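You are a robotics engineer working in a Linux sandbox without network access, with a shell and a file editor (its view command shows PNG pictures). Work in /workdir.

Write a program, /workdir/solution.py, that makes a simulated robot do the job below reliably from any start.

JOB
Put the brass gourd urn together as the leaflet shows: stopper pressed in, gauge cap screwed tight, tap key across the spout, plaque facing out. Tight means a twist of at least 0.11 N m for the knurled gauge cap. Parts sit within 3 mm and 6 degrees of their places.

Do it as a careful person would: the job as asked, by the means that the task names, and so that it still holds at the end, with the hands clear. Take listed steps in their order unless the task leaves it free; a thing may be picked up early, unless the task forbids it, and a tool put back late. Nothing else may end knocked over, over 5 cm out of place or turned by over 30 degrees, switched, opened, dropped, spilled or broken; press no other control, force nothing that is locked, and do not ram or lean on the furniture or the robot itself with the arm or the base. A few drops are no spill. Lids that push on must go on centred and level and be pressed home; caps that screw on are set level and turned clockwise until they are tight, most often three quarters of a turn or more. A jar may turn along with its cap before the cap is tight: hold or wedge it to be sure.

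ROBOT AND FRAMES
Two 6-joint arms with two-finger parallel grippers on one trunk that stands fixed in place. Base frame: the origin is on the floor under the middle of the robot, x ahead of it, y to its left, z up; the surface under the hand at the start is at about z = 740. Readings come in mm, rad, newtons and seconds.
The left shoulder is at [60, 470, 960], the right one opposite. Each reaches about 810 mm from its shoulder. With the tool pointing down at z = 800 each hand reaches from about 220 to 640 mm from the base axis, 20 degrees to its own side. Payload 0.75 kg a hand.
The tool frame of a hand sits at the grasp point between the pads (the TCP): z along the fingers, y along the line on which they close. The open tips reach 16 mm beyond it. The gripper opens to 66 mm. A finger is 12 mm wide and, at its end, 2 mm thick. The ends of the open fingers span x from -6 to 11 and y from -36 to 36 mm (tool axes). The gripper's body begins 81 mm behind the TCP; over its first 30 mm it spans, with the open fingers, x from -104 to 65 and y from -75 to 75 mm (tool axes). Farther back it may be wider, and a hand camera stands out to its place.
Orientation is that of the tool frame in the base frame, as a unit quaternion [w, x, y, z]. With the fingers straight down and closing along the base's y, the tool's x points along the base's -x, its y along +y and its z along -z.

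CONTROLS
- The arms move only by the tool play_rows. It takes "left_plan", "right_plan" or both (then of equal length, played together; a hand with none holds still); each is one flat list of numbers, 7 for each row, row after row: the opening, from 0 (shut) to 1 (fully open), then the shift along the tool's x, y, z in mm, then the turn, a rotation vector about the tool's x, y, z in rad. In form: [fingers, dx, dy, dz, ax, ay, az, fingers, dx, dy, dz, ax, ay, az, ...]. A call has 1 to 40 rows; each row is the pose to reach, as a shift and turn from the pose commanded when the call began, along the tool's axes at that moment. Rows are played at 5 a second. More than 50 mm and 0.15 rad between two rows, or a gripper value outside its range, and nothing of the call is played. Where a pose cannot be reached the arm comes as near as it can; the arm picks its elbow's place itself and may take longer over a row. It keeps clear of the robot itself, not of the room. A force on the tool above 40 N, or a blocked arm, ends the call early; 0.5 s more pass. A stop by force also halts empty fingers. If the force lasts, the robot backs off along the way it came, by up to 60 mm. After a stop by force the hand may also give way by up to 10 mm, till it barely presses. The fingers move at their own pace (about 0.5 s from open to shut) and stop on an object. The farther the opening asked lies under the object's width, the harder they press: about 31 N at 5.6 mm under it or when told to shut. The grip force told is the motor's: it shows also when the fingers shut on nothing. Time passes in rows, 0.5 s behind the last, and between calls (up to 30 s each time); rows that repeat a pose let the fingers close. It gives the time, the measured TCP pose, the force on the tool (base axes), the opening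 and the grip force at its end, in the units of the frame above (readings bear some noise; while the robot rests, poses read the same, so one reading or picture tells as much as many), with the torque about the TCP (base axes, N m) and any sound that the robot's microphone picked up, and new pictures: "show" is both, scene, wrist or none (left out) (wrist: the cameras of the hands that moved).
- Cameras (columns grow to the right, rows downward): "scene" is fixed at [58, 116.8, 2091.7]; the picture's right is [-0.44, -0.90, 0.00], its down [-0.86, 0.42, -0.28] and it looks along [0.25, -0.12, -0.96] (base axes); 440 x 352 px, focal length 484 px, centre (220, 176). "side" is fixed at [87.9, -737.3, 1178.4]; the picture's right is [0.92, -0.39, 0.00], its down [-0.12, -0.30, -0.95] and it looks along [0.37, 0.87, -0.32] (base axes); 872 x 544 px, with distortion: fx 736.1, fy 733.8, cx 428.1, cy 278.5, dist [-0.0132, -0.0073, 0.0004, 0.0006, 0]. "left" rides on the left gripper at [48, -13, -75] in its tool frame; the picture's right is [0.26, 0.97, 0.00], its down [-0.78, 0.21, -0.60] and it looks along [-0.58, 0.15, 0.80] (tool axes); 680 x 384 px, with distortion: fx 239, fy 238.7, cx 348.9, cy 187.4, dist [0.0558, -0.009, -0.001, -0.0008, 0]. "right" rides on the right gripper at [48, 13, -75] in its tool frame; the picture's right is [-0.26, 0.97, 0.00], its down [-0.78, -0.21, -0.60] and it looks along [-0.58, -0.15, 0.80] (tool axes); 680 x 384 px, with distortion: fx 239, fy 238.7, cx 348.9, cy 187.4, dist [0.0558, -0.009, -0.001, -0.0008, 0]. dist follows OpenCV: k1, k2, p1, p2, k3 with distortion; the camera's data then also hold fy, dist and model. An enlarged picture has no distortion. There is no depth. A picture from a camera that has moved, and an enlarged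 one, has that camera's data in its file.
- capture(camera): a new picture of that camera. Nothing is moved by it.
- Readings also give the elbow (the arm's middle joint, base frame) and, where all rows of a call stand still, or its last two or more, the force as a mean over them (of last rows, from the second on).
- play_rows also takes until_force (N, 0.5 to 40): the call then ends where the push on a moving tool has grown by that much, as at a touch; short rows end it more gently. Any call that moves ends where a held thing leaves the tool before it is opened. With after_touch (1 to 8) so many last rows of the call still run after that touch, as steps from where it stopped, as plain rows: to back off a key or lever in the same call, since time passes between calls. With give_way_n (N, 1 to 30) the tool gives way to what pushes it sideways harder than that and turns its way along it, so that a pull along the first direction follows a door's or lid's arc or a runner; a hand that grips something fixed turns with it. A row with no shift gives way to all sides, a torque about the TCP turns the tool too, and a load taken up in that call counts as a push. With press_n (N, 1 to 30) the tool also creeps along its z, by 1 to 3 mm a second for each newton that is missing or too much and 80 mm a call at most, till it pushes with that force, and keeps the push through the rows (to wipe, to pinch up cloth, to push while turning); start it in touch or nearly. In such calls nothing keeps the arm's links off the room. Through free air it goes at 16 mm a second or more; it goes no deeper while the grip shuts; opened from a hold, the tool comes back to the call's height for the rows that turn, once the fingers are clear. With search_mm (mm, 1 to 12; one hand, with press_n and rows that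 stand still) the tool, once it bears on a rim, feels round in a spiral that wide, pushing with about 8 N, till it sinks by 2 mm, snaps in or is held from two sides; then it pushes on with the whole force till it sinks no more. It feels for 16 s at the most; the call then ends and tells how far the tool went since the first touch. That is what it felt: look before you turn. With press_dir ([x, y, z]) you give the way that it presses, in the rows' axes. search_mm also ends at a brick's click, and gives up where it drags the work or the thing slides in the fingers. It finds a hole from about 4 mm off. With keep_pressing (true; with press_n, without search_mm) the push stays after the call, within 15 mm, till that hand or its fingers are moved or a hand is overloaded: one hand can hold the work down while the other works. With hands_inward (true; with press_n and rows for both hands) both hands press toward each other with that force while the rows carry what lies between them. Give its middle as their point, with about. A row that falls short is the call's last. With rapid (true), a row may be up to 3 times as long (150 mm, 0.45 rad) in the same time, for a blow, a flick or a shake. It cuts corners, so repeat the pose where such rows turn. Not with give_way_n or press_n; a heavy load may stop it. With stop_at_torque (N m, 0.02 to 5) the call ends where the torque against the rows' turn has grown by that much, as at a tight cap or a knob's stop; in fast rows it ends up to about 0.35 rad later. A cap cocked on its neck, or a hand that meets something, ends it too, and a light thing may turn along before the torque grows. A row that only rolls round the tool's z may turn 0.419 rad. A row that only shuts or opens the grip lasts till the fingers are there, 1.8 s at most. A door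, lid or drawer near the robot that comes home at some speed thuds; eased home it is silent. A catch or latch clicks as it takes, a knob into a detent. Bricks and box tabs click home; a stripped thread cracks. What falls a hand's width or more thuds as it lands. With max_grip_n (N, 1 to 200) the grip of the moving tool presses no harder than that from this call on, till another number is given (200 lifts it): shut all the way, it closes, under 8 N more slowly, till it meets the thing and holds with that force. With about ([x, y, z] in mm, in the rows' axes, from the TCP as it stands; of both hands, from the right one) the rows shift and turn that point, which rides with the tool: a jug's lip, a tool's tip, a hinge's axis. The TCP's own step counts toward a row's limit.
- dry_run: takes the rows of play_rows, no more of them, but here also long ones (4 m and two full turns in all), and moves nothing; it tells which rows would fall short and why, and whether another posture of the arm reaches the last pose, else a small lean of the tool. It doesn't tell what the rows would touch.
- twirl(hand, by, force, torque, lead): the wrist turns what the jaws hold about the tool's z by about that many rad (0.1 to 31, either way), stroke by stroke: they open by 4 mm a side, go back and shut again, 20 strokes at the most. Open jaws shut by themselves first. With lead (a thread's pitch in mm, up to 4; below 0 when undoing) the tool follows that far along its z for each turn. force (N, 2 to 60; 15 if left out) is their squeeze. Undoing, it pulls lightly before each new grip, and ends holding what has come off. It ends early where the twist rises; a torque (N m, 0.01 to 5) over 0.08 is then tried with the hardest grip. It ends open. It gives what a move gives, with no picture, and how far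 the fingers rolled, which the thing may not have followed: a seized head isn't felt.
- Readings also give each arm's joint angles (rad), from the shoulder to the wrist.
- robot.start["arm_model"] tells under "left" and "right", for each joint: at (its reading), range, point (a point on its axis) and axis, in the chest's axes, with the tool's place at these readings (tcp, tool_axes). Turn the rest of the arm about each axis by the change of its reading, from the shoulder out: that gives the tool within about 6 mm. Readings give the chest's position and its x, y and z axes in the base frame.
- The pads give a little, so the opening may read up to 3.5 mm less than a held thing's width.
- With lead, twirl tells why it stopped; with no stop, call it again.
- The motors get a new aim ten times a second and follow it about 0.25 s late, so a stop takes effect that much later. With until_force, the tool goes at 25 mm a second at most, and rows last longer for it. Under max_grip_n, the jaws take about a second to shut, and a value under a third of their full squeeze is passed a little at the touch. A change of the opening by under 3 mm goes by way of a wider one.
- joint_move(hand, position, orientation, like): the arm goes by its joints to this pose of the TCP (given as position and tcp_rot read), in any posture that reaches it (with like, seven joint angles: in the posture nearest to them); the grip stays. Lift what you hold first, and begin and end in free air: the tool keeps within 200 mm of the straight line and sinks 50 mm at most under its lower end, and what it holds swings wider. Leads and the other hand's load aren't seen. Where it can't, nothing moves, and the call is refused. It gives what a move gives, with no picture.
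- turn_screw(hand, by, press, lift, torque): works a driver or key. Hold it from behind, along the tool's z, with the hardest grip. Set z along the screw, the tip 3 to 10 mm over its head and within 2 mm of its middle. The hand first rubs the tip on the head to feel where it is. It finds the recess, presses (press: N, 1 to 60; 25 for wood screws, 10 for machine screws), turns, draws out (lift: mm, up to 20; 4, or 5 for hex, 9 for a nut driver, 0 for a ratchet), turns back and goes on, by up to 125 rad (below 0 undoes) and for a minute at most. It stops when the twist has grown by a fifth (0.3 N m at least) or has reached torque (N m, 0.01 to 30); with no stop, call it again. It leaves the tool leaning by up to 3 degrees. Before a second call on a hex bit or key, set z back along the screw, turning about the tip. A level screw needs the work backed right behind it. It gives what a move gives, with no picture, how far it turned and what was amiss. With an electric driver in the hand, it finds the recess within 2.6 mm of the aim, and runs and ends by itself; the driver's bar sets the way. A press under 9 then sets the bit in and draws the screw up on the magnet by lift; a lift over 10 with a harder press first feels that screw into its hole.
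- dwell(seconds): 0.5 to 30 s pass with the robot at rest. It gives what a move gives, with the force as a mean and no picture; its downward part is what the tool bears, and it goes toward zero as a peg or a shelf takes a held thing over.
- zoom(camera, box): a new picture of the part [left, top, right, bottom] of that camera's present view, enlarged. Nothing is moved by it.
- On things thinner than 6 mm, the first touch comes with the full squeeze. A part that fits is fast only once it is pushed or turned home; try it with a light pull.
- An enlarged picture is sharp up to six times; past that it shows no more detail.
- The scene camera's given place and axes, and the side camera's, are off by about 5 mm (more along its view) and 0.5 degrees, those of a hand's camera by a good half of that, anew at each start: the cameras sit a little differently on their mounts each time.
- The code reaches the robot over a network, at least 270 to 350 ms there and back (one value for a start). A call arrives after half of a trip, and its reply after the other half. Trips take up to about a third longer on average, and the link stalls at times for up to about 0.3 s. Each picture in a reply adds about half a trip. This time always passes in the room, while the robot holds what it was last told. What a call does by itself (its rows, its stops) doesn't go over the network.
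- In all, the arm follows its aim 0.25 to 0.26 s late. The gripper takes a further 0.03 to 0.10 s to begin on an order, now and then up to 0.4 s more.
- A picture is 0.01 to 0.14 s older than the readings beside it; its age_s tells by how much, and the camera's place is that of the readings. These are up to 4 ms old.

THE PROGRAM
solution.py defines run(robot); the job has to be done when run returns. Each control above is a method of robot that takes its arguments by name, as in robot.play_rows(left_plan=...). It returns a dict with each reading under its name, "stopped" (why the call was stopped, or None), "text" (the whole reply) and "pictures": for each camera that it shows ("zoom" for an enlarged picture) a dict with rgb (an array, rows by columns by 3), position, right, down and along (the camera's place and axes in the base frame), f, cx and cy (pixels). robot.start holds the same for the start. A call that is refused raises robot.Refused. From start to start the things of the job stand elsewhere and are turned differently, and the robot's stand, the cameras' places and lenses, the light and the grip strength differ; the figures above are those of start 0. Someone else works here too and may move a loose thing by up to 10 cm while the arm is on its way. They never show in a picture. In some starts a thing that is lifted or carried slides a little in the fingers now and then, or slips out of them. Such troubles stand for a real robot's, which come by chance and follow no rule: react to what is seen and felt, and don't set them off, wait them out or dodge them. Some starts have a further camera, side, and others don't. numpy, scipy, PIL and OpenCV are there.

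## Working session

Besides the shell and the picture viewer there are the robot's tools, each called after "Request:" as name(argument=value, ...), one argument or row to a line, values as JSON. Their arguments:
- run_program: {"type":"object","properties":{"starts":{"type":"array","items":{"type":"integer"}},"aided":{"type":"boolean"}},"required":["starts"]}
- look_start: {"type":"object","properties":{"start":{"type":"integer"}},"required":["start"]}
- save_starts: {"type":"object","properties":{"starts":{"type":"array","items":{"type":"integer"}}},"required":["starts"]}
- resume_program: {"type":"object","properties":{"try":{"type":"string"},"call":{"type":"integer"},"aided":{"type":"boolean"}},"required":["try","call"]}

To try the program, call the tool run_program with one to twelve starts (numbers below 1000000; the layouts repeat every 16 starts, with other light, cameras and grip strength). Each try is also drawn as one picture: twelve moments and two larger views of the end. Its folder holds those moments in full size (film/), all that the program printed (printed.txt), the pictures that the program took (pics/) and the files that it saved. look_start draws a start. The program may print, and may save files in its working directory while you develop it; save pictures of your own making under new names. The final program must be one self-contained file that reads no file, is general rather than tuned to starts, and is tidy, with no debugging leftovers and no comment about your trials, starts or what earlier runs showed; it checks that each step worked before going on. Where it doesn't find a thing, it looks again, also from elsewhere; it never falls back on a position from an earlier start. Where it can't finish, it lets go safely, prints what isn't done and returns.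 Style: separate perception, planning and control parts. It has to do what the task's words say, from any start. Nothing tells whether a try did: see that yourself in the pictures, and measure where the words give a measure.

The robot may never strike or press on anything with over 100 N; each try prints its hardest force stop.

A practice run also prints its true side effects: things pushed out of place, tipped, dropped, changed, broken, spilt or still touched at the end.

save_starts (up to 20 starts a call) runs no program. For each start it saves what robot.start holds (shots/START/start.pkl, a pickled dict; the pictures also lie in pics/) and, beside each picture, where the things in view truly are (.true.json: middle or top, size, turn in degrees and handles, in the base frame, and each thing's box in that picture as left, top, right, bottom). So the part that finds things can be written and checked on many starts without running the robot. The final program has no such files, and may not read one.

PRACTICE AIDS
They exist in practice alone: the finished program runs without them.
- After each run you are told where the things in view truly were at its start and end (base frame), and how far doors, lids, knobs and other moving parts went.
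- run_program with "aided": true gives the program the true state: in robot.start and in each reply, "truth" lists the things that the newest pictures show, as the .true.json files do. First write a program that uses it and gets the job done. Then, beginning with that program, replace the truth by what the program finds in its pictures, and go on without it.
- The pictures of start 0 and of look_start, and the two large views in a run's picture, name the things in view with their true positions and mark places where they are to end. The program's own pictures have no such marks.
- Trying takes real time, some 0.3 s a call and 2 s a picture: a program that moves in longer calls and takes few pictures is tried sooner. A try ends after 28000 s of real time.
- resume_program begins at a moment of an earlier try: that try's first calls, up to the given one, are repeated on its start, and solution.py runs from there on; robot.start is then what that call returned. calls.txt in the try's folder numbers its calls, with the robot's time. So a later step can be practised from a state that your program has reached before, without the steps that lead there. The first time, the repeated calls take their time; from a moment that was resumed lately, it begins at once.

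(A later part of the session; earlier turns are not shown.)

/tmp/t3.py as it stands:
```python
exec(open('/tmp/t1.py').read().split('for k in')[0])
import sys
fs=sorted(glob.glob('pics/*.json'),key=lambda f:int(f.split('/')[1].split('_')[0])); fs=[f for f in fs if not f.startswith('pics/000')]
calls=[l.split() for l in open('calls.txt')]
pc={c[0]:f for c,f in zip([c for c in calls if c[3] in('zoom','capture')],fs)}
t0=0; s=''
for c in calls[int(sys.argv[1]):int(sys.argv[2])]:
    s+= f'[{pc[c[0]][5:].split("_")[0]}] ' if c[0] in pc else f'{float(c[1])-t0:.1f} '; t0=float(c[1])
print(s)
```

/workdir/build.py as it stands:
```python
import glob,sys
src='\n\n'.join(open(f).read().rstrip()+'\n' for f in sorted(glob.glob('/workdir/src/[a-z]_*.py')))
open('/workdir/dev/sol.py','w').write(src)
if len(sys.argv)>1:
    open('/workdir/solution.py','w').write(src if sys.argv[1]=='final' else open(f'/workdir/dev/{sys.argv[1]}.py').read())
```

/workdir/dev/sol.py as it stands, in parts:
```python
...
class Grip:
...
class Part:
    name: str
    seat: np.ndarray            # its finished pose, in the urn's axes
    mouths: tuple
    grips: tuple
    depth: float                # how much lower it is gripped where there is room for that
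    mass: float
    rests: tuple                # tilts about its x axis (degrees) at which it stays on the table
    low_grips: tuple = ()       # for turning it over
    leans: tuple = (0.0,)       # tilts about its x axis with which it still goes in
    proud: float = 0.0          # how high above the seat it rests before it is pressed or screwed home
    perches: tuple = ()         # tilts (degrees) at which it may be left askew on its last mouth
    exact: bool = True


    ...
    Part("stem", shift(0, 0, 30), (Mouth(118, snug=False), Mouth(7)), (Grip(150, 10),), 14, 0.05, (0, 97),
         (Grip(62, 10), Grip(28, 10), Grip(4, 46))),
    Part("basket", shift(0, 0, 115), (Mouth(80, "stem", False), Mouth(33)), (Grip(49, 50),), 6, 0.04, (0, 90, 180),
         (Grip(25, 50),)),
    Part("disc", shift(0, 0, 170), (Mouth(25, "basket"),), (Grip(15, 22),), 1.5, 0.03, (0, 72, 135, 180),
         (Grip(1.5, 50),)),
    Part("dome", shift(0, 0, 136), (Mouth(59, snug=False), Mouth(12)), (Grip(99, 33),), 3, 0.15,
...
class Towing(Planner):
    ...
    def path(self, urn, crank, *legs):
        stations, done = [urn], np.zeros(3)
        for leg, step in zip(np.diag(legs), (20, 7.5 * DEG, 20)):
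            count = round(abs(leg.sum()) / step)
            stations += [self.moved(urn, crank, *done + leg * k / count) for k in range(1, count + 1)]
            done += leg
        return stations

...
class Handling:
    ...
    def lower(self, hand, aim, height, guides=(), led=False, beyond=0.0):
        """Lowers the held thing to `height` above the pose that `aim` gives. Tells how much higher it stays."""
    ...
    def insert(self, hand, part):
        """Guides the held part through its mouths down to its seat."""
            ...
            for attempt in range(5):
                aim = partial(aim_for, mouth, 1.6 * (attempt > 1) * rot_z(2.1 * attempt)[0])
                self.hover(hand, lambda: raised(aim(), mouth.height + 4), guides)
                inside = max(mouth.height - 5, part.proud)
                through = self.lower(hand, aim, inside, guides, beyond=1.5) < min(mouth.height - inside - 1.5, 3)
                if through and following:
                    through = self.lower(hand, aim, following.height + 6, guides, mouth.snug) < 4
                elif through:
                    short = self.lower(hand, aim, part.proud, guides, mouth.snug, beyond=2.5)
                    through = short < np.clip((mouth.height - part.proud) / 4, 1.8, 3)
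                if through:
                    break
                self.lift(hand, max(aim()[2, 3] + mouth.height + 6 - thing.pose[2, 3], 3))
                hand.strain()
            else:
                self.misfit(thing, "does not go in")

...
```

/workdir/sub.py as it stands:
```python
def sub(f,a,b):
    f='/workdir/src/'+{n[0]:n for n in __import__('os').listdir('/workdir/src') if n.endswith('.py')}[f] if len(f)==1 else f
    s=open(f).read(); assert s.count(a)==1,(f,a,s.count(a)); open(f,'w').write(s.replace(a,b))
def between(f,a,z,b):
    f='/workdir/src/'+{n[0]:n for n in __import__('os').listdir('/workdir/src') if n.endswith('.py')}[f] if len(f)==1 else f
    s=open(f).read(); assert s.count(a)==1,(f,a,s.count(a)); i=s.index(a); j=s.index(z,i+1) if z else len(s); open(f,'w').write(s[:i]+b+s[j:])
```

View /tmp/m.png

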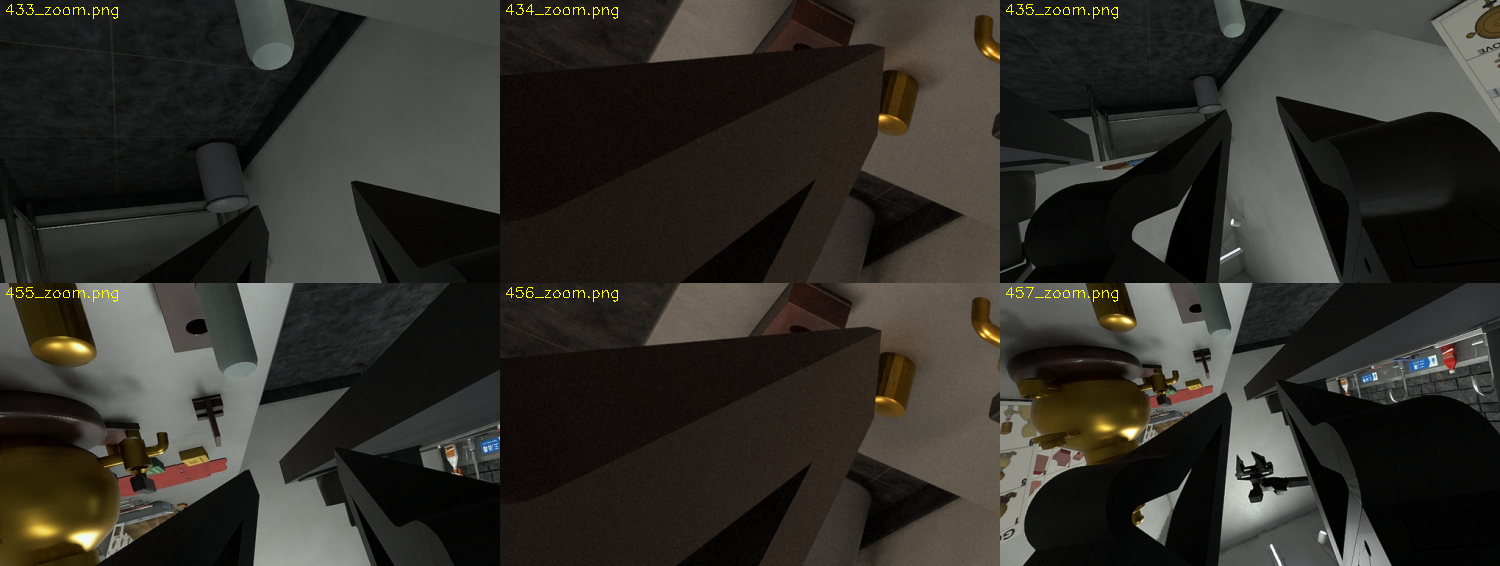

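```bash
cd /workdir/runs/053_start220; python /tmp/t3.py 445 520; cd /workdir; cat src/f_eyes.py
```

```text
683.9 6.2 [496] 7.1 1.0 4.1 [500] [501] 4.8 1.1 5.0 [505] [506] 5.9 1.0 5.3 [511] [512] 3.6 [514] [515] 6.2 1.0 3.7 [519] [520] 4.1 1.1 6.6 [524] [525] 9.0 1.0 3.7 [530] [531] 1.7 1.5 1.3 [535] 1.6 [537] 1.6 2.3 [540] 1.6 1.3 1.2 1.7 2.4 [546] [547] 5.5 [549] [550] 2.2 1.3 1.2 [554] [555] 1.9 1.2 1.2 1.3 1.2 [562] [563] 1.8 1.6 [566] 2.0 1.7 1.4 1.5 [571] 
# ======================================================================
# Perception III: taking pictures, finding things and keeping track of them
# ======================================================================

TABLE_AREA = (215, 720, -420, 480)
ABSENT_SUPPORT, SEEN_SUPPORT, FOUND_SUPPORT = 0.33, 0.42, 0.52
HOLDERS = {"rack": {"key": shift(0, 0, 4), "tube": shift(100, 0, 4)}, "stand": {"plaque": shift(0, 0, 4)}}
LOOKS = {       # in the order of the search: a point of each thing, and the tint that shows how far round it
    "leaflet": ((0, 0, 0), None, 0), "urn": ((0, 0, 80), "brass", 55), "dome": ((0, 0, 45), "brass", 38),
    "rack": ((50, 0, 21), "dark", 12), "stand": ((0, 0, 14), "dark", 12), "basket": ((0, 0, 30), "plain", 22),
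    "disc": ((0, 0, 3), "plain", 22), "stem": ((0, 0, 10), "plain", 21), "stopper": ((0, 0, 15), "brass", 11),
    "cap": ((0, 0, 20), "brass", 10), "key": ((0, 0, 39), "dark", 3), "tube": ((0, 0, 45), None, 0),
    "plaque": ((0, 0, 22), "reddish", 2)}


def read_joints(reply, name, kinematics):
    mirror = -1 if name == "left" else 1
    q = np.delete(reply[name + "_joint angles"], 2) * (mirror, 1, 1, mirror, 1, mirror)
    return kinematics.refine(q, pose(kinematics.tool(q)[:3, :3], reply[name + "_position"]), sigmas(0.15, 0.15, 9, 9))


def levelled(T, height=TABLE_Z):
    return pose(rot_z(heading(T)), (T[0, 3], T[1, 3], height))


def table_grid(step, area=TABLE_AREA):
    x, y = np.meshgrid(np.arange(area[0], area[1], step), np.arange(area[2], area[3], step))
    return np.column_stack([x.ravel(), y.ravel(), np.full(x.size, TABLE_Z)])


def around(point, reach):
    return point[0] - reach, point[0] + reach, point[1] - reach, point[1] + reach


def ball(middle, radius):
    return middle + np.multiply(radius, np.vstack([np.eye(3), -np.eye(3)]))


def sweep(view, shape, rest, places, turns, covers):
    """Tries the shape, resting as in `rest`, at all places and turns: the best few base-frame poses."""
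    to_camera, rated = inverse(view.camera.pose), []
    distance = np.linalg.norm(apply(to_camera, places), axis=1).mean()
    tolerance = max(2.0 * view.focal / distance, 1.5)
    cells = np.unique((places - places.min(0)) // (0.13 * distance), axis=0, return_inverse=True)[1].ravel()
    for cell in range(cells.max() + 1):
        near = places[cells == cell]
        middle = near.mean(0)
        shifts = ((near - middle) @ to_camera[:3, :3].T).astype(np.float32)
        for turn in turns:
            outline = Outline(view, shape, to_camera @ pose(rot_z(turn), middle) @ rest, covers, samples=100)
            if outline.count >= 15:
                some = outline.some(70)
                x, y, z = (shifts[:, k, None] + outline.seen[some, k].astype(np.float32) for k in range(3))
                z = view.focal / z
                scores = view.rate(x * z + float(view.centre[0]), y * z + float(view.centre[1]),
                                   outline.normals[some], tolerance)
                rated += [(scores[k], *near[k], turn) for k in np.argsort(-scores)[:12]]
    if not rated:
        return []
    rated = np.array(rated)
    apart = np.column_stack([rated[:, 1:3], 25 * np.cos(rated[:, 4]), 25 * np.sin(rated[:, 4])])
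    return [pose(rot_z(rated[k, 4]), rated[k, 1:4]) @ rest for k in distinct_best(rated[:, 0], apart, 14, 5)]


@dataclass
class Guess:
    pose: np.ndarray
    rating: float = 0.0
    match: Match = None

    def differs(self, other, shape):
        """Whether the shape would fill other space in the two poses."""
        return shape.distance(apply(inverse(self.pose) @ other.pose, shape.cloud), 6).max() > 5 or \
            self.pose[:3, 2] @ other.pose[:3, 2] < 0


class Eyes:
    """Keeps the belief about hands and things up to date from pictures."""

    def __init__(self, robot):
        self.robot, self.belief, start = robot, Belief(), robot.start
        self.table = Frame(self.belief, None, np.eye(4), np.zeros(6))
        self.things = {name: Thing(self.belief, name) for name in SHAPES}
        self.overhead = Frame(self.belief, None, camera_pose(start["pictures"]["scene"]), sigmas(5, 10, 0.5, 0.5))
        self.hands, self.mounts, self.clutter = {}, {}, np.zeros((0, 3))
        self.ground = np.zeros((0, 2))      # places that are known to be on the table
        for name, side in (("left", 1), ("right", -1)):
            kinematics = Kinematics(np.add(start["chest position"], (60, 470 * side, 0)))
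            hand = self.hands[name] = Hand(self.belief, name, kinematics, read_joints(start, name, kinematics))
            self.mounts[name] = inverse(hand.pose) @ camera_pose(start["pictures"][name])
            hand.camera = Frame(self.belief, hand, self.mounts[name], sigmas(2.6, 5, 0.3, 0.3))
        for holder, stowed in HOLDERS.items():
            for name, T in stowed.items():
                self.stow(self.things[name], self.things[holder], T)
        self.lettering = np.array([0.0, 3.0])   # evidence that the plaque's front, and its top, are rightly told

    def known(self):
        return [thing for thing in self.things.values()
                if thing.known and (not isinstance(thing.parent, Thing) or thing.parent.known)]

    def is_loose(self, thing):
        """Whether the thing is neither in the urn nor in a hand."""
        parent = thing.parent
        if isinstance(parent, Thing):
            return parent.name != "urn" and self.is_loose(parent)
        return not isinstance(parent, Hand)

    def laden(self, thing):
        """The thing's shape together with all that is in or on it."""
        riders = [other for other in self.things.values() if other is not thing and other.known and other.on(thing)]
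        solids = [solid.moved(inverse(thing.pose) @ rider.pose) for rider in riders for solid in rider.shape.solids]
        return Shape(thing.shape.solids + solids, thing.shape.round, step=8) if riders else self.drawing(thing)

    def drawing(self, thing):
        """The shape by which the thing is measured."""
        return LETTERED_PLAQUE if thing.name == "plaque" and self.lettering[0] > 0.5 else thing.shape

    def covers(self, camera, without=()):
        """All that may hide something from the camera, in its axes."""
        found = [(thing.shape, thing.pose) for thing in self.known() if thing not in without] + [(PLATFORM, np.eye(4))]
        for hand in self.hands.values():
            if hand.camera is camera:
                found += [(shape, hand.pose @ T) for shape, T in hand.pieces()[:2] if hand not in without]
            else:
                found += [(shape, hand.pose @ T) for shape, T in hand.pieces()] + [(hand.limbs(), np.eye(4))]
        back = inverse(camera.pose)
        return [(shape, back @ T) for shape, T in found]

    # ---------------------------------------------------------------- pictures

    def from_above(self, area=TABLE_AREA):
        """The scene camera's picture, four times enlarged where it shows the area."""
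        whole = self.robot.capture(camera="scene")["pictures"]["scene"]
        view, (height, width) = View(whole, self.overhead), whole["rgb"].shape[:2]
        places = table_grid(20, (area[0] + 25, area[1] + 40, area[2] + 40, area[3] - 40))
        pixels = view.project(apply(inverse(self.overhead.pose), np.vstack([places, places + 150 * UP])))
        big = cv2.resize(whole["rgb"], None, fx=4, fy=4, interpolation=cv2.INTER_CUBIC).astype(np.float32)
        gains = [1.0]
        for column, row in np.unique(pixels[view.inside(pixels)] // (width / 4, height / 4), axis=0):
            box_ = [int(v) for v in np.array([column, row, column + 1, row + 1]) * (width, height, width, height) / 4]
            tile = self.robot.zoom(camera="scene", box=box_)["pictures"]["zoom"]
            scale = 4 * whole["f"] / tile["f"]
            offset = 4 * np.array([whole["cx"], whole["cy"]]) - 0.5 - scale * (np.array([tile["cx"], tile["cy"]]) - 0.5)
            placed = cv2.warpAffine(tile["rgb"], np.column_stack([scale * np.eye(2), offset]), big.shape[1::-1],
                                    borderMode=cv2.BORDER_REPLICATE)
            part = slice(4 * box_[1], 4 * box_[3]), slice(4 * box_[0], 4 * box_[2])
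            unclipped = np.maximum(big[part], placed[part]).max(2) < 250
            gains.append(big[part][unclipped].mean() / placed[part][unclipped].mean())
            big[part] = placed[part] * gains[-1]
        rgb = np.clip(big / max(gains) + 0.5, 0, 255).astype(np.uint8)
        return View({"rgb": rgb, **{key: 4 * whole[key] for key in ("f", "cx", "cy")}}, self.overhead)

    def from_hand(self, hand, points=None, margin=12):
        """A picture of the hand's camera, enlarged on the base-frame points."""
        lens = self.robot.start["pictures"][hand.name]
        size = np.array(lens["rgb"].shape[1::-1], float)
        low, high = np.zeros(2), size
        if points is not None:
            seen = apply(inverse(hand.camera.pose), points)
            depth = np.maximum(seen[:, 2:], 40)
            pixels = np.clip(seen[:, :2] / depth * lens["f"] + (lens["cx"], lens["cy"]), 0, size)
            half = size * np.clip(((np.ptp(pixels, axis=0) / 2 + margin * lens["f"] / depth.mean()) / size).max(),
                                  max(0.11 * lens["f"] / depth.mean(), 0.1), 0.5)
            middle = np.clip((pixels.min(0) + pixels.max(0)) / 2, half, size - half)
            low, high = middle - half, middle + half
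        picture = self.robot.zoom(camera=hand.name, box=[round(v) for v in (*low, *high)])["pictures"]["zoom"]
        read = camera_pose(picture) @ inverse(self.mounts[hand.name])
        hand.read(hand.kinematics.refine(hand.q, read, sigmas(0.1, 0.1, 0.05, 0.05)))
        hand.age()
        return View(picture, hand.camera)

    # ---------------------------------------------------------------- tracking

    def check(self, view, thing, needed=SEEN_SUPPORT, denied=SEEN_SUPPORT):
        """Measures the thing in the view. True: seen; False: not where it should be; None: hidden or unclear."""
        expected, J = self.belief.relation(view.camera, thing)
        match = best_match(view, self.drawing(thing), expected, J @ self.belief.cov @ J.T,
                           self.covers(view.camera, [thing]), thing.mishaps)
        if match is None or match.support < needed:
            in_sight = match is not None and match.outline.length > 2.5 * thing.shape.radius
            return False if in_sight and match.support < denied else None
        thing.loosen(match.mishap)
        self.belief.observe(view.camera, thing, match.anchor, match.info, match.pull)
        if thing.name == "plaque":
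            self.read_plaque(view, thing, match.pose)
        return True

    def read_plaque(self, view, plaque, T):
        """Tells the plaque's lettered face (its -y) from its plain back, and the heavy upper line of its text
        from the light lower one. Turns its frame round, or over, if need be."""
        middle = plaque.shape.centre
        eye = inverse(T)[:3, 3] - middle
        side, facing = np.sign(eye[1]), abs(unit(eye)[1])
        if view.focal * facing / np.linalg.norm(eye) < 0.8 or facing < 0.3:
            return
        x, z = np.meshgrid(np.arange(-18, 18.1, 0.5), np.arange(-16, 16.1, 0.5))
        seen = apply(T, middle + np.stack([x, np.full(x.shape, 3.5 * side), z], -1))
        pixels, covers = view.project(seen), self.covers(view.camera, [plaque])
        shown = view.inside(pixels) & uncovered(seen.reshape(-1, 3), covers).reshape(x.shape)
        shown = cv2.erode(shown.astype(np.uint8), np.ones((7, 7), np.uint8)) > 0
        if shown.mean() < 0.35:
            return
        yellow = view.sample(view.lab, pixels) @ np.array([1, -0.5, 1], np.float32)
        strokes = cv2.morphologyEx(yellow, cv2.MORPH_TOPHAT, np.ones((9, 9), np.uint8)) + 0.01
        lettered, both = np.clip(np.log(strokes[shown].mean() / 2.0), -1, 1), shown & shown[::-1] & (z > 0)
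        self.lettering[0] -= side * lettered
        if lettered > 0.3 and both.mean() > 0.25:
            self.lettering[1] += np.clip(2 * np.log(strokes[both].mean() / strokes[both[::-1]].mean()), -1, 1)
        for evidence, R in zip(self.lettering, (rot_z(np.pi), rot_y(np.pi))):
            if evidence < 0:
                plaque.reframe(pose(R, middle) @ shift(*-middle))
        self.lettering = np.abs(self.lettering)

    def look(self, hand, wanted=(), points=None):
        """Takes a picture with the hand and measures all that shows in it; tells how the wanted things fared."""
        view = self.from_hand(hand, points)
        if points is None and hand.held is None:
            self.check_fingers(view, hand)
        return self.measure(view, wanted)

    def measure(self, view, wanted=(), without=None):
        """Measures thing after thing, the largest first. The first also tells where the camera is; if most others
        are then not found, it may have been moved itself, and another order is tried."""
        things = [thing for thing in sorted(self.known(), key=lambda thing: -thing.shape.radius) if thing in wanted
                  or thing.name != "leaflet" and thing is not without and self.shows_well(view, thing)]
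        state = [self, self.belief, *self.belief.frames]
        undo, outcome = remember(state), self.measure_each(view, things, wanted)
        later = [thing for thing in things[1:] if not thing.on(things[0])]
        votes = [outcome[thing] for thing in later]
        if votes.count(False) > votes.count(True) and outcome[things[0]]:
            redo = remember(state)
            undo()
            second = self.measure_each(view, later + [thing for thing in things if thing not in later], wanted)
            if [second[thing] for thing in later].count(True) > votes.count(True) + (second[things[0]] is not True):
                outcome = second
            else:
                redo()
        for thing, shows in outcome.items():
            thing.denials = 0 if shows else thing.denials + (shows is False)
        return [outcome.get(thing) for thing in wanted]

    def measure_each(self, view, things, wanted):
        return {thing: self.check(view, thing) if thing in wanted else self.check(view, thing, 0.55, ABSENT_SUPPORT)
                for thing in things}

    def astray(self):
        """The things on the table that seem to have left their places."""
        return [thing for thing in self.known() if thing.denials > 1 and self.is_loose(thing)]

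    def shows_well(self, view, thing):
        T = self.belief.relation(view.camera, thing)[0]
        return Outline(view, thing.shape, T, self.covers(view.camera, [thing]), samples=100).extent > 250

    def check_fingers(self, view, hand):
        """Measures where the hand's camera sits, by the fingers in its picture."""
        expected, J = self.belief.relation(view.camera, hand)
        match = best_match(view, Jaws(hand.opening), expected, J @ self.belief.cov @ J.T, [])
        if match is None or match.support < 0.6:
            return False
        damping = np.linalg.inv(np.eye(6) + match.info @ np.diag(sigmas(0.4, 0.4, 0.4, 0.4) ** 2))
        self.belief.observe(view.camera, hand, match.anchor, damping @ match.info, damping @ match.pull)
        return True

    # ---------------------------------------------------------------- handling

    def gripped(self, thing, hand, grip):
        """Notes that the fingers have centred the thing between them and that it now rides with the hand."""
        thing.hand_to(hand)
        thing.local[1, 3] -= apply(thing.local, (0, 0, grip.height))[1]
        thing.loosen(thing.doubt(np.array([0.8, 0.5, 0.8, 1.2 * DEG, 2 * DEG, 1.2 * DEG]), hand.pose @ shift(*PAD)))
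        hand.held, hand.grip, hand.load = thing, grip, PARTS[thing.name].mass
        hand.read(hand.q)
        hand.strain(1.0)
        self.dangling(hand)

    @staticmethod
    def dangling(hand):
        """Notes that the held thing may slide down or swivel between the pads."""
        thing, pads = hand.held, hand.pose @ shift(*PAD)
        slide = thing.doubt(sigmas(0.2, 4, 0.2, 0), shift(*pads[:3, 3]))
        swivel = thing.doubt(np.array([1.5, 0.7, 1.5, 2.5 * DEG, 8 * DEG, 2.5 * DEG]), pads)
        thing.doubts, thing.mishaps = 0, [(slide, -1.0), (2.5 * slide + swivel, -2.5)]

    def released(self, hand, in_urn):
        """Notes that the held thing now rests in its seat or on the table. All but the plaque may roll if laid down."""
        thing = hand.held
        if in_urn:
            self.seat(thing, thing.pose)
        elif upright(thing.pose):
            self.stand(thing, levelled(thing.pose), 2, 0 if thing.shape.round else 4)
        elif thing.name == "plaque":
            self.stand(thing, raised(thing.pose, TABLE_Z + 3 - thing.middle()[2]), 2, 4, fallen=True)
        else:
            self.mislaid(thing)
        self.emptied(hand)

    def lost(self, hand):
        """Notes that the held thing has left the hand: for its seat or its holder if it was over it,
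        else for the table."""
        thing = hand.held
        below = [(parent, T) for parent, T in self.homes(thing) if np.linalg.norm((T - thing.pose)[:2, 3]) < 15]
        if below:
            self.housed(thing, *below[0])
        else:
            self.mislaid(thing)
        self.emptied(hand)

    def homes(self, thing):
        """The places off the table where the thing may stand, each with what it belongs to."""
        places = [("urn", PARTS[thing.name].seat)] if thing.name in PARTS else []
        places += [(holder, stowed[thing.name]) for holder, stowed in HOLDERS.items() if thing.name in stowed]
        return [(self.things[name], self.things[name].pose @ T) for name, T in places]

    def housed(self, thing, parent, T):
        """Supposes that the thing has dropped into one of its homes."""
        if parent is self.things["urn"]:
            self.seat(thing, T, sure=False)
        else:
            self.stow(thing, parent, T)
        thing.known, thing.doubts, thing.denials = True, 1, 0
        if thing.name == "plaque":
            self.lettering[0] = 0

    def mislaid(self, thing):
        thing.put(self.table, thing.pose, sigmas(10, 10, 10, 10))
        thing.known = False
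        if thing.name == "plaque":
            self.lettering[:] = 0

    def seat(self, thing, T, sure=True):
        """Notes that the part has come from the pose T to rest in its seat, or about there."""
        urn, part, turn = self.things["urn"], PARTS[thing.name], 0 if thing.shape.round else 2
        seat = (urn.pose @ part.seat)[:3, 3]
        T = levelled(T, seat[2] + np.clip(T[2, 3] - seat[2], 0, part.proud))
        T[:2, 3] = seat[:2] + np.clip((T[:2, 3] - seat[:2]) / 2, -1, 1)
        thing.put(urn, T, sigmas(0.8, 0.8 + part.proud / 3, 1, turn))
        amiss = sigmas(2.5, 4, 4, 4 * turn) if sure else sigmas(3, part.mouths[-1].height / 2, 5, 8 * turn)
        thing.mishaps = [(thing.doubt(amiss), -4.0)]

    @staticmethod
    def emptied(hand):
        hand.held, hand.load = None, 0.0
        hand.read(hand.q)
        hand.strain()

    def stand(self, thing, T, place, turn, fallen=False):
        """Notes that the thing rests on the table at T, good to so many mm and degrees.
        One that has fallen there may be propped up, and may roll."""
        level = shift(*apply(T, thing.shape.centre) if fallen else T[:3, 3])
        thing.put(self.table, T, sigmas(place, 0.3 + 1.2 * fallen, 0.1 + 3 * fallen, turn), about=level)
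        thing.known, thing.doubts, thing.denials = True, 0, 0
        thing.mishaps = [(thing.doubt(sigmas(4, 2 * fallen, 6 * fallen, 3 * (turn > 0)), about=level),
                          -7.0 if thing.name == "urn" else -4.0)]

    def wrung(self, hand, turn):
        """Allows for a stroke that has lowered the cap and dragged the urn by about so many degrees."""
        urn, cap = self.things["urn"], self.things["cap"]
        urn.loosen(urn.doubt(sigmas(0.5 * turn, 0, 0, turn)))
        cap.loosen(cap.doubt(sigmas(0.1, 0.3, 0.2, 0)))
        hand.strain(0.7)

    # ---------------------------------------------------------------- searching

    def covers_of(self, view, thing):
        """All that may hide the thing, wherever it is with what it carries."""
        return self.covers(view.camera, [other for other in self.known() if other.on(thing)])

    def free_places(self, view, name, area, height):
        """Places in view that are not taken and show the thing's tint at that height."""
        _, tint, radius = LOOKS[name]
        places = table_grid(3.0, area)
        seen = apply(inverse(view.camera.pose), places + height * UP)
        pixels = view.project(seen)
        keep = view.inside(pixels) & (seen[:, 2] > 60)
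        if tint and keep.any():
            width = int(1.6 * radius * view.focal / np.median(seen[keep, 2])) + 1
            share = cv2.blur(view.tints[tint].astype(np.float32), (width, width))
            share = cv2.dilate(share, np.ones((int(12 * view.focal / np.median(seen[keep, 2])) + 1,) * 2))
            keep[keep] = share[tuple(pixels[keep].astype(int).T[::-1])] > (0.75 if radius > 20 else 0.4)
        keep[keep] = uncovered(seen[keep], self.covers_of(view, self.things[name]))
        for thing in (thing for thing in self.known() if not thing.on(self.things[name])):
            local = apply(inverse(thing.pose), places[keep] + 10 * UP)
            behind = (local[:, 0] > 0) & (np.abs(local[:, 1]) < 210) & (thing.name == "leaflet")
            keep[keep] = (thing.shape.distance(local, 7) > 4) & ~behind
        return places[keep]

    def match_at(self, view, shape, tint, frame, T, sigma, covers):
        """Matches the shape as if it were at T in the base frame, good to `sigma` and fixed to `frame`.
        Edges round the wrong colour do not count."""
        expected, about = inverse(view.camera.pose) @ T, adjoint(inverse(T) @ shift(*apply(T, shape.centre)))
        J = adjoint(inverse(T)) @ (frame.jacobian() - view.camera.jacobian())
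        cov = J @ self.belief.cov @ J.T + about @ np.diag(sigma ** 2) @ about.T
        match = best_match(view, shape, expected, cov, covers)
        if match and tint:
            seen = apply(match.pose, shape.cloud)
            match.support *= min(view.share(tint, seen[uncovered(seen, covers)]) / 0.3, 1)
        return match

    def guesses(self, view, name, area, tilts=(0,)):
        """Where on the table the view may show the thing, resting at one of the tilts; the likeliest first."""
        thing, found = self.things[name], []
        shape, covers = self.laden(thing), self.covers_of(view, thing)
        for tilt in tilts:
            rest = shape.resting(tilt) if tilt else np.eye(4)
            point, endless = apply(rest, LOOKS[name][0]), shape.round and tilt % 180 == 0
            turns = [0.0] if endless else np.arange(0, 2 * np.pi, min(5 / shape.radius, 0.15))
            if name == "leaflet":
                area, turns = (560, 820, -200, 300), np.arange(-25, 26, 1.5) * DEG
            places = self.free_places(view, name, area, point[2])
            sigma = sigmas(3, *(1.5, 4) if tilt else (0.3, 0.1), 0 if endless else 3)
            for T in sweep(view, shape, shift(*-point[:2], 0) @ rest, places, turns, covers) if len(places) else ():
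                match = self.match_at(view, shape, LOOKS[name][1], self.table, T, sigma, covers)
                if match:
                    shown = match.outline.count / Outline(view, shape, match.pose).count
                    found.append(Guess(T, match.support * min(shown + 0.2, 1), match))
        return sorted(found, key=lambda guess: -guess.rating)

    def find(self, view, name, area=TABLE_AREA):
        """Searches the table for the upright thing, and takes it into the belief if it shows."""
        thing = self.things[name]
        for guess in self.guesses(view, name, area)[:1]:
            if guess.rating > FOUND_SUPPORT:
                self.stand(thing, guess.pose, 40, 0 if thing.shape.round else 20)
                self.belief.observe(view.camera, thing, guess.match.anchor, guess.match.info, guess.match.pull)
        return thing.known

    def weigh(self, view, thing, guesses):
        """Lets the view bear on rival guesses at the thing's pose, and sorts them. Tells whether it shows the best."""
        held, covers = thing.parent is not self.table, self.covers_of(view, thing)
        shape, tint = self.laden(thing), LOOKS[thing.name][1]
        for guess in guesses:
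            sigma = sigmas(3, 3, 5, 3) if held else sigmas(3, 1.5, 2.5 if upright(guess.pose) else 5, 4)
            match = guess.match = self.match_at(view, shape, tint, thing.parent, guess.pose, sigma, covers)
            guess.rating += (match.support - 0.45) * min(match.outline.length / 5, 60) if match else 0
            if match and match.support > SEEN_SUPPORT:
                T = view.camera.pose @ match.pose
                sunk = TABLE_Z - apply(T, thing.shape.cloud)[:, 2].min()
                guess.pose = T if held else raised(T, sunk)
        guesses.sort(key=lambda guess: -guess.rating)
        return guesses[0].match is not None

    def find_again(self, view, name):
        """Searches first round the place where the thing was last seen, then all over."""
        last = self.things[name].pose[:3, 3]
        return bool(last.any()) and self.find(view, name, around(last, 135)) or self.find(view, name)

    @staticmethod
    def stow(thing, holder, T):
        """Notes that the thing stands loosely in a holder."""
        turn = {"key": 4, "plaque": 2}.get(thing.name, 0)
        thing.put(holder, T, sigmas(0.8, 0.4, 1.2, turn))
        thing.known, thing.mishaps = True, [(thing.doubt(sigmas(1.5, 2, 2, 2 * turn)), -4.0)]
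        if thing.name == "plaque":      # its slot is open at the ends
            thing.mishaps.append((thing.doubt(np.array([12, 0.3, 1, 0.5 * DEG, 3 * DEG, DEG])), -6.0))

    def note_clutter(self, view):
        """Takes colourful patches that belong to nothing known for low obstacles."""
        mask, back = view.tints["colourful"].astype(np.uint8), inverse(view.camera.pose)
        for thing in self.known():
            hull = cv2.convexHull(view.project(apply(back, thing.cloud())).astype(np.int32))
            cv2.polylines(cv2.fillConvexPoly(mask, hull, 0), [hull], True, 0, 15)
        mask = cv2.morphologyEx(mask, cv2.MORPH_OPEN, np.ones((5, 5), np.uint8))
        places = table_grid(5.0) + 12 * UP
        pixels = view.project(apply(back, places))
        keep = view.inside(pixels)
        self.clutter = places[keep][mask[tuple(pixels[keep].astype(int).T[::-1])] > 0]
        points = np.vstack([thing.cloud() for thing in self.known()])
        self.ground = np.vstack([self.ground, points[points[:, 2] < TABLE_Z + 8, :2][::5]])
```

```bash
cd /workdir; cat > /tmp/e2.py <<'EOF'
import sys; sys.path.insert(0,'/workdir')
from sub import *
sub('b', """    exact: bool = True
""", """    rickety: bool = False       # it has play in its seat, where a push would shove it off centre
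    exact: bool = True
""")
sub('b', """         (Grip(62, 10), Grip(28, 10), Grip(4, 46))),""", """         (Grip(62, 10), Grip(28, 10), Grip(4, 46)), rickety=True),""")
sub('b', """         (Grip(25, 50),)),""", """         (Grip(25, 50),), rickety=True),""")
sub('b', """         (Grip(1.5, 50),)),""", """         (Grip(1.5, 50),), rickety=True),""")
sub('i', """                    short = self.lower(hand, aim, part.proud, guides, mouth.snug, beyond=2.5)
                    through = short < np.clip((mouth.height - part.proud) / 4, 1.8, 3)
""", """                    enough = np.clip((mouth.height - part.proud) / 4, 1.8, 3)
                    through = (part.rickety and self.lower(hand, aim, 0.5, guides, mouth.snug) < 1.5
                               or self.lower(hand, aim, part.proud, guides, mouth.snug, beyond=2.5) < enough)
""")
EOF
python /tmp/e2.py; grep -n "exact" src/*.py; cat dev/t_run.py; sed -n 80,140p dev/rig.py
```

```text
src/b_models.py:139:    exact: bool = True
src/g_planning.py:46:    return replace(part, grips=deeper(part).grips + part.low_grips, mouths=(Mouth(25),), leans=(0.0,), exact=False)
src/g_planning.py:157:    def best_of(self, hand, room, body, tools, rise, floor, exact=True):
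src/g_planning.py:159:        Work that need not be `exact` suffers less from an awkward posture."""
src/g_planning.py:163:        reach = reach ** (1 if exact else 0.5) - 1e-6 * np.arange(len(tools))
src/g_planning.py:185:                ends = [(target @ ways_in(part.leans, grip) @ grasps[0], rise, part.exact),
src/g_planning.py:189:                    tools, height, exact = ends[end]
src/g_planning.py:190:                    found[end] = self.best_of(hand, room, body, tools, height, floor, exact)
src/g_planning.py:249:    def handiness(self, part, T, tilts, exact=False):
src/g_planning.py:255:            worth, way = self.best_of(hand, room, bare_hand(hand, grip.opening), tools, rise, 0.15, exact)
src/g_planning.py:269:        seat = self.handiness(part, poses["urn"] @ part.seat, tilts, exact=True)
src/h_control.py:2:# Control: bringing a soft arm with joint friction to an exact pose
src/h_control.py:150:        """Slides until the point is at the goal, less exactly in height, or the tool seems blocked.
src/i_handling.py:57:        """Brings the tool to the nearby pose T, exactly for `point` (tool's axes). Tells how far off it was."""
src/i_handling.py:188:        """Brings the held thing's foot exactly to the pose that `aim` gives after each look."""
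import sys; sys.path.insert(0,'/workdir/dev')
import rig
def run(robot): rig.main(robot)
    log('look' if not wanted or hand is S.active else 'OTHER',flush(),f'dH{np.linalg.norm(d[:3]):.1f}',rel(E,wanted[0]) if wanted else '')
def after_pic(E,r,hand,*a,**k): S.before=hand.pose.copy()
for n in('look','gripped','released','lost','mislaid','seat','wrung','from_above','check','find','note_clutter','housed','dangling'): record(Eyes,n)
record(Hand,'strain')
wrapm(Arm,'take',lambda A,r,*a: S.ops.append(('take',S.calls,A.hand.name,A.hand.q.copy(),A.hand.opening)),True)
wrapm(Eyes,'look',after_look,True); wrapm(Eyes,'from_hand',after_pic,True)
wrapm(Eyes,'find',lambda E,r,v,n,*a,**k: log('find',n,r,E.things[n].pose[:3,3],f'{heading(E.things[n].pose)/DEG:.0f}',' '.join(f'{m.support:.2f}' for _,_,m in dv.LOG[-5:] if m)) if not r or S.calls>40 else None,True)
wrapm(Eyes,'note_clutter',lambda *a: log('above',flush()) if S.calls>40 else flush(),True)
wrapm(Thing,'reframe',lambda t,r,T: log('plaque turned','round' if T[2,2]>0 else 'over'),True)
def after_weigh(E,r,view,thing,gs):
    best=gs[0].match; dv.LOG[:]=[x for x in dv.LOG if x[1]!=thing.name or x[2] is best]; flush(); t=S.truth.get(thing.name)
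    log('weigh',' | '.join(f'{g.rating:.0f} s{g.match.support if g.match else 0:.2f} l{lean(g.pose)/DEG:.0f} h{np.arctan2(g.pose[1,2],g.pose[0,2])/DEG:.0f}' for g in gs[:4]),apply(gs[0].pose,thing.shape.centre),'true',t and (t['centre'],t['tilt']))
wrapm(Eyes,'weigh',after_weigh,True)
wrapm(Planner,'detour',lambda P,r,p: log(f'detour {r[0]:.2f}',r[2] is not None and (r[2][:2,3],f'lean{lean(r[2])/DEG:.0f}')),True)
wrapm(Arm,'settle',lambda A,r,*a,**k: log('settle',r) if np.linalg.norm(r[:2])>1.2 or abs(r[2])>2.4 else None,True)
for n in ('pick','pinch','insert','release','set_aside','tow','press','screw_cap','free_hands','inspect','leave','survey','fetch','put_down','search','identify','regain','read_plaque','calibrate','review','find_askew','straighten'):
    if hasattr(Job,n) and n!='pinch': wrapm(Job,n)
_see=Job.see
def see(self,hand,*a,**k): S.active=hand; return _see(self,hand,*a,**k)
Job.see=see
wrapm(Job,'lower',lambda J,r,*a,**k: log(f'lowered {r:.1f}'),True)
_sink=Arm.sink
def sink(A,point,goal):
    tr=[]; f=lambda: tr.append(f'{(apply(A.hand.pose,point)-goal)[2]:.0f}:{A.borne(point):.1f}'); f()
    def slide(*a,**k): r=Arm.slide(A,*a,**k); f(); return r
    A.slide=slide
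    try: _sink(A,point,goal)
    finally: del A.slide; log('sink',*tr)
Arm.sink=sink
wrapm(Job,'finish',lambda J,r,p: log('DONE',p.name,rel(J.eyes,J.things[p.name])) if p.name in J.done else None,True)
wrapm(Job,'wring',lambda J,r,h: log(f'wring {r[1]*100:.0f} {r[0]/DEG:.0f} h{J.height_of(PARTS["cap"]):.1f}',f'true{(S.truth["cap"]["yaw"]-S.truth["urn"]["yaw"])%360:.0f}' if 'cap' in S.truth else ''),True)
wrapm(Job,'pinch',lambda J,r,t,h,*a: log('pinched',t.name,h.hand.opening) if abs(h.hand.opening-h.grip.width)>2.5 else None,True)
wrapm(Towing,'plan',lambda P,r,*a: r and log(f'tow plan turn {wrap(heading(r[1][-1])-heading(r[1][0]))/DEG:.0f} to',r[1][-1][:2,3],f'{heading(r[1][-1])/DEG:.0f}',r[0].grip.height),True)
_adv=Job.advance
def advance(self):
    pickle.dump((self,S.calls,S.ops,S.truth),open(f'state_{S.calls}.pkl','wb'))
    if S.calls>=S.stop or self.setbacks>=S.patience or S.until(self): log('dev stop'); raise KeyboardInterrupt
    try: return _adv(self)
    except Exception as e:
        if not getattr(e,'told',0): log('!!',repr(e))
        raise
Job.advance=advance
def load(robot,path):
    job,S.calls,S.ops,S.truth=pickle.load(open(path,'rb')); r=job.eyes.robot; r._r=robot; r.Refused=robot.Refused
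    upgrade(job)
    return job
def upgrade(job):
    job.__dict__.setdefault('screwed',0.); job.__dict__.setdefault('reviewed',False)
    if 'stopper' in job.done and job.things['stopper'].parent is job.urn: job.things['stopper'].hand_to(job.things['dome'])
    for t in job.things.values():
        t.shape=SHAPES[t.name]; t.__dict__.setdefault('denials',0)
        if not hasattr(job,'misfits'): job.misfits=0; job.eyes.lettering=np.array([job.eyes.lettering,3.])
        if not hasattr(t,'mishaps'): t.mishaps=[] if t.mishap is None else [(t.mishap,t.odds)]
def main(robot,state=None,stop=99999,patience=5,until=lambda job: False,before=None):
    job=load(robot,state) if state else Job(Rec(robot)); t=time.time(); S.stop,S.patience,S.until=stop,job.setbacks+patience,until
    if before: before(job)
    try: job.work()
    except KeyboardInterrupt: pass
    except Exception: traceback.print_exc(file=OUT); print(traceback.format_exc()[-120:])
    pickle.dump((job.eyes.robot.start,S.ops),open('ops.pkl','wb'))
    log('end',f'sim {S.t} real {time.time()-t:.0f} setbacks {job.setbacks} left',[p for p in PARTS if p not in job.done]); return job
```

```bash
cd /workdir; python build.py t_run; cat solution.py
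```

```text
import sys; sys.path.insert(0,'/workdir/dev')
import rig
def run(robot): rig.main(robot)
```

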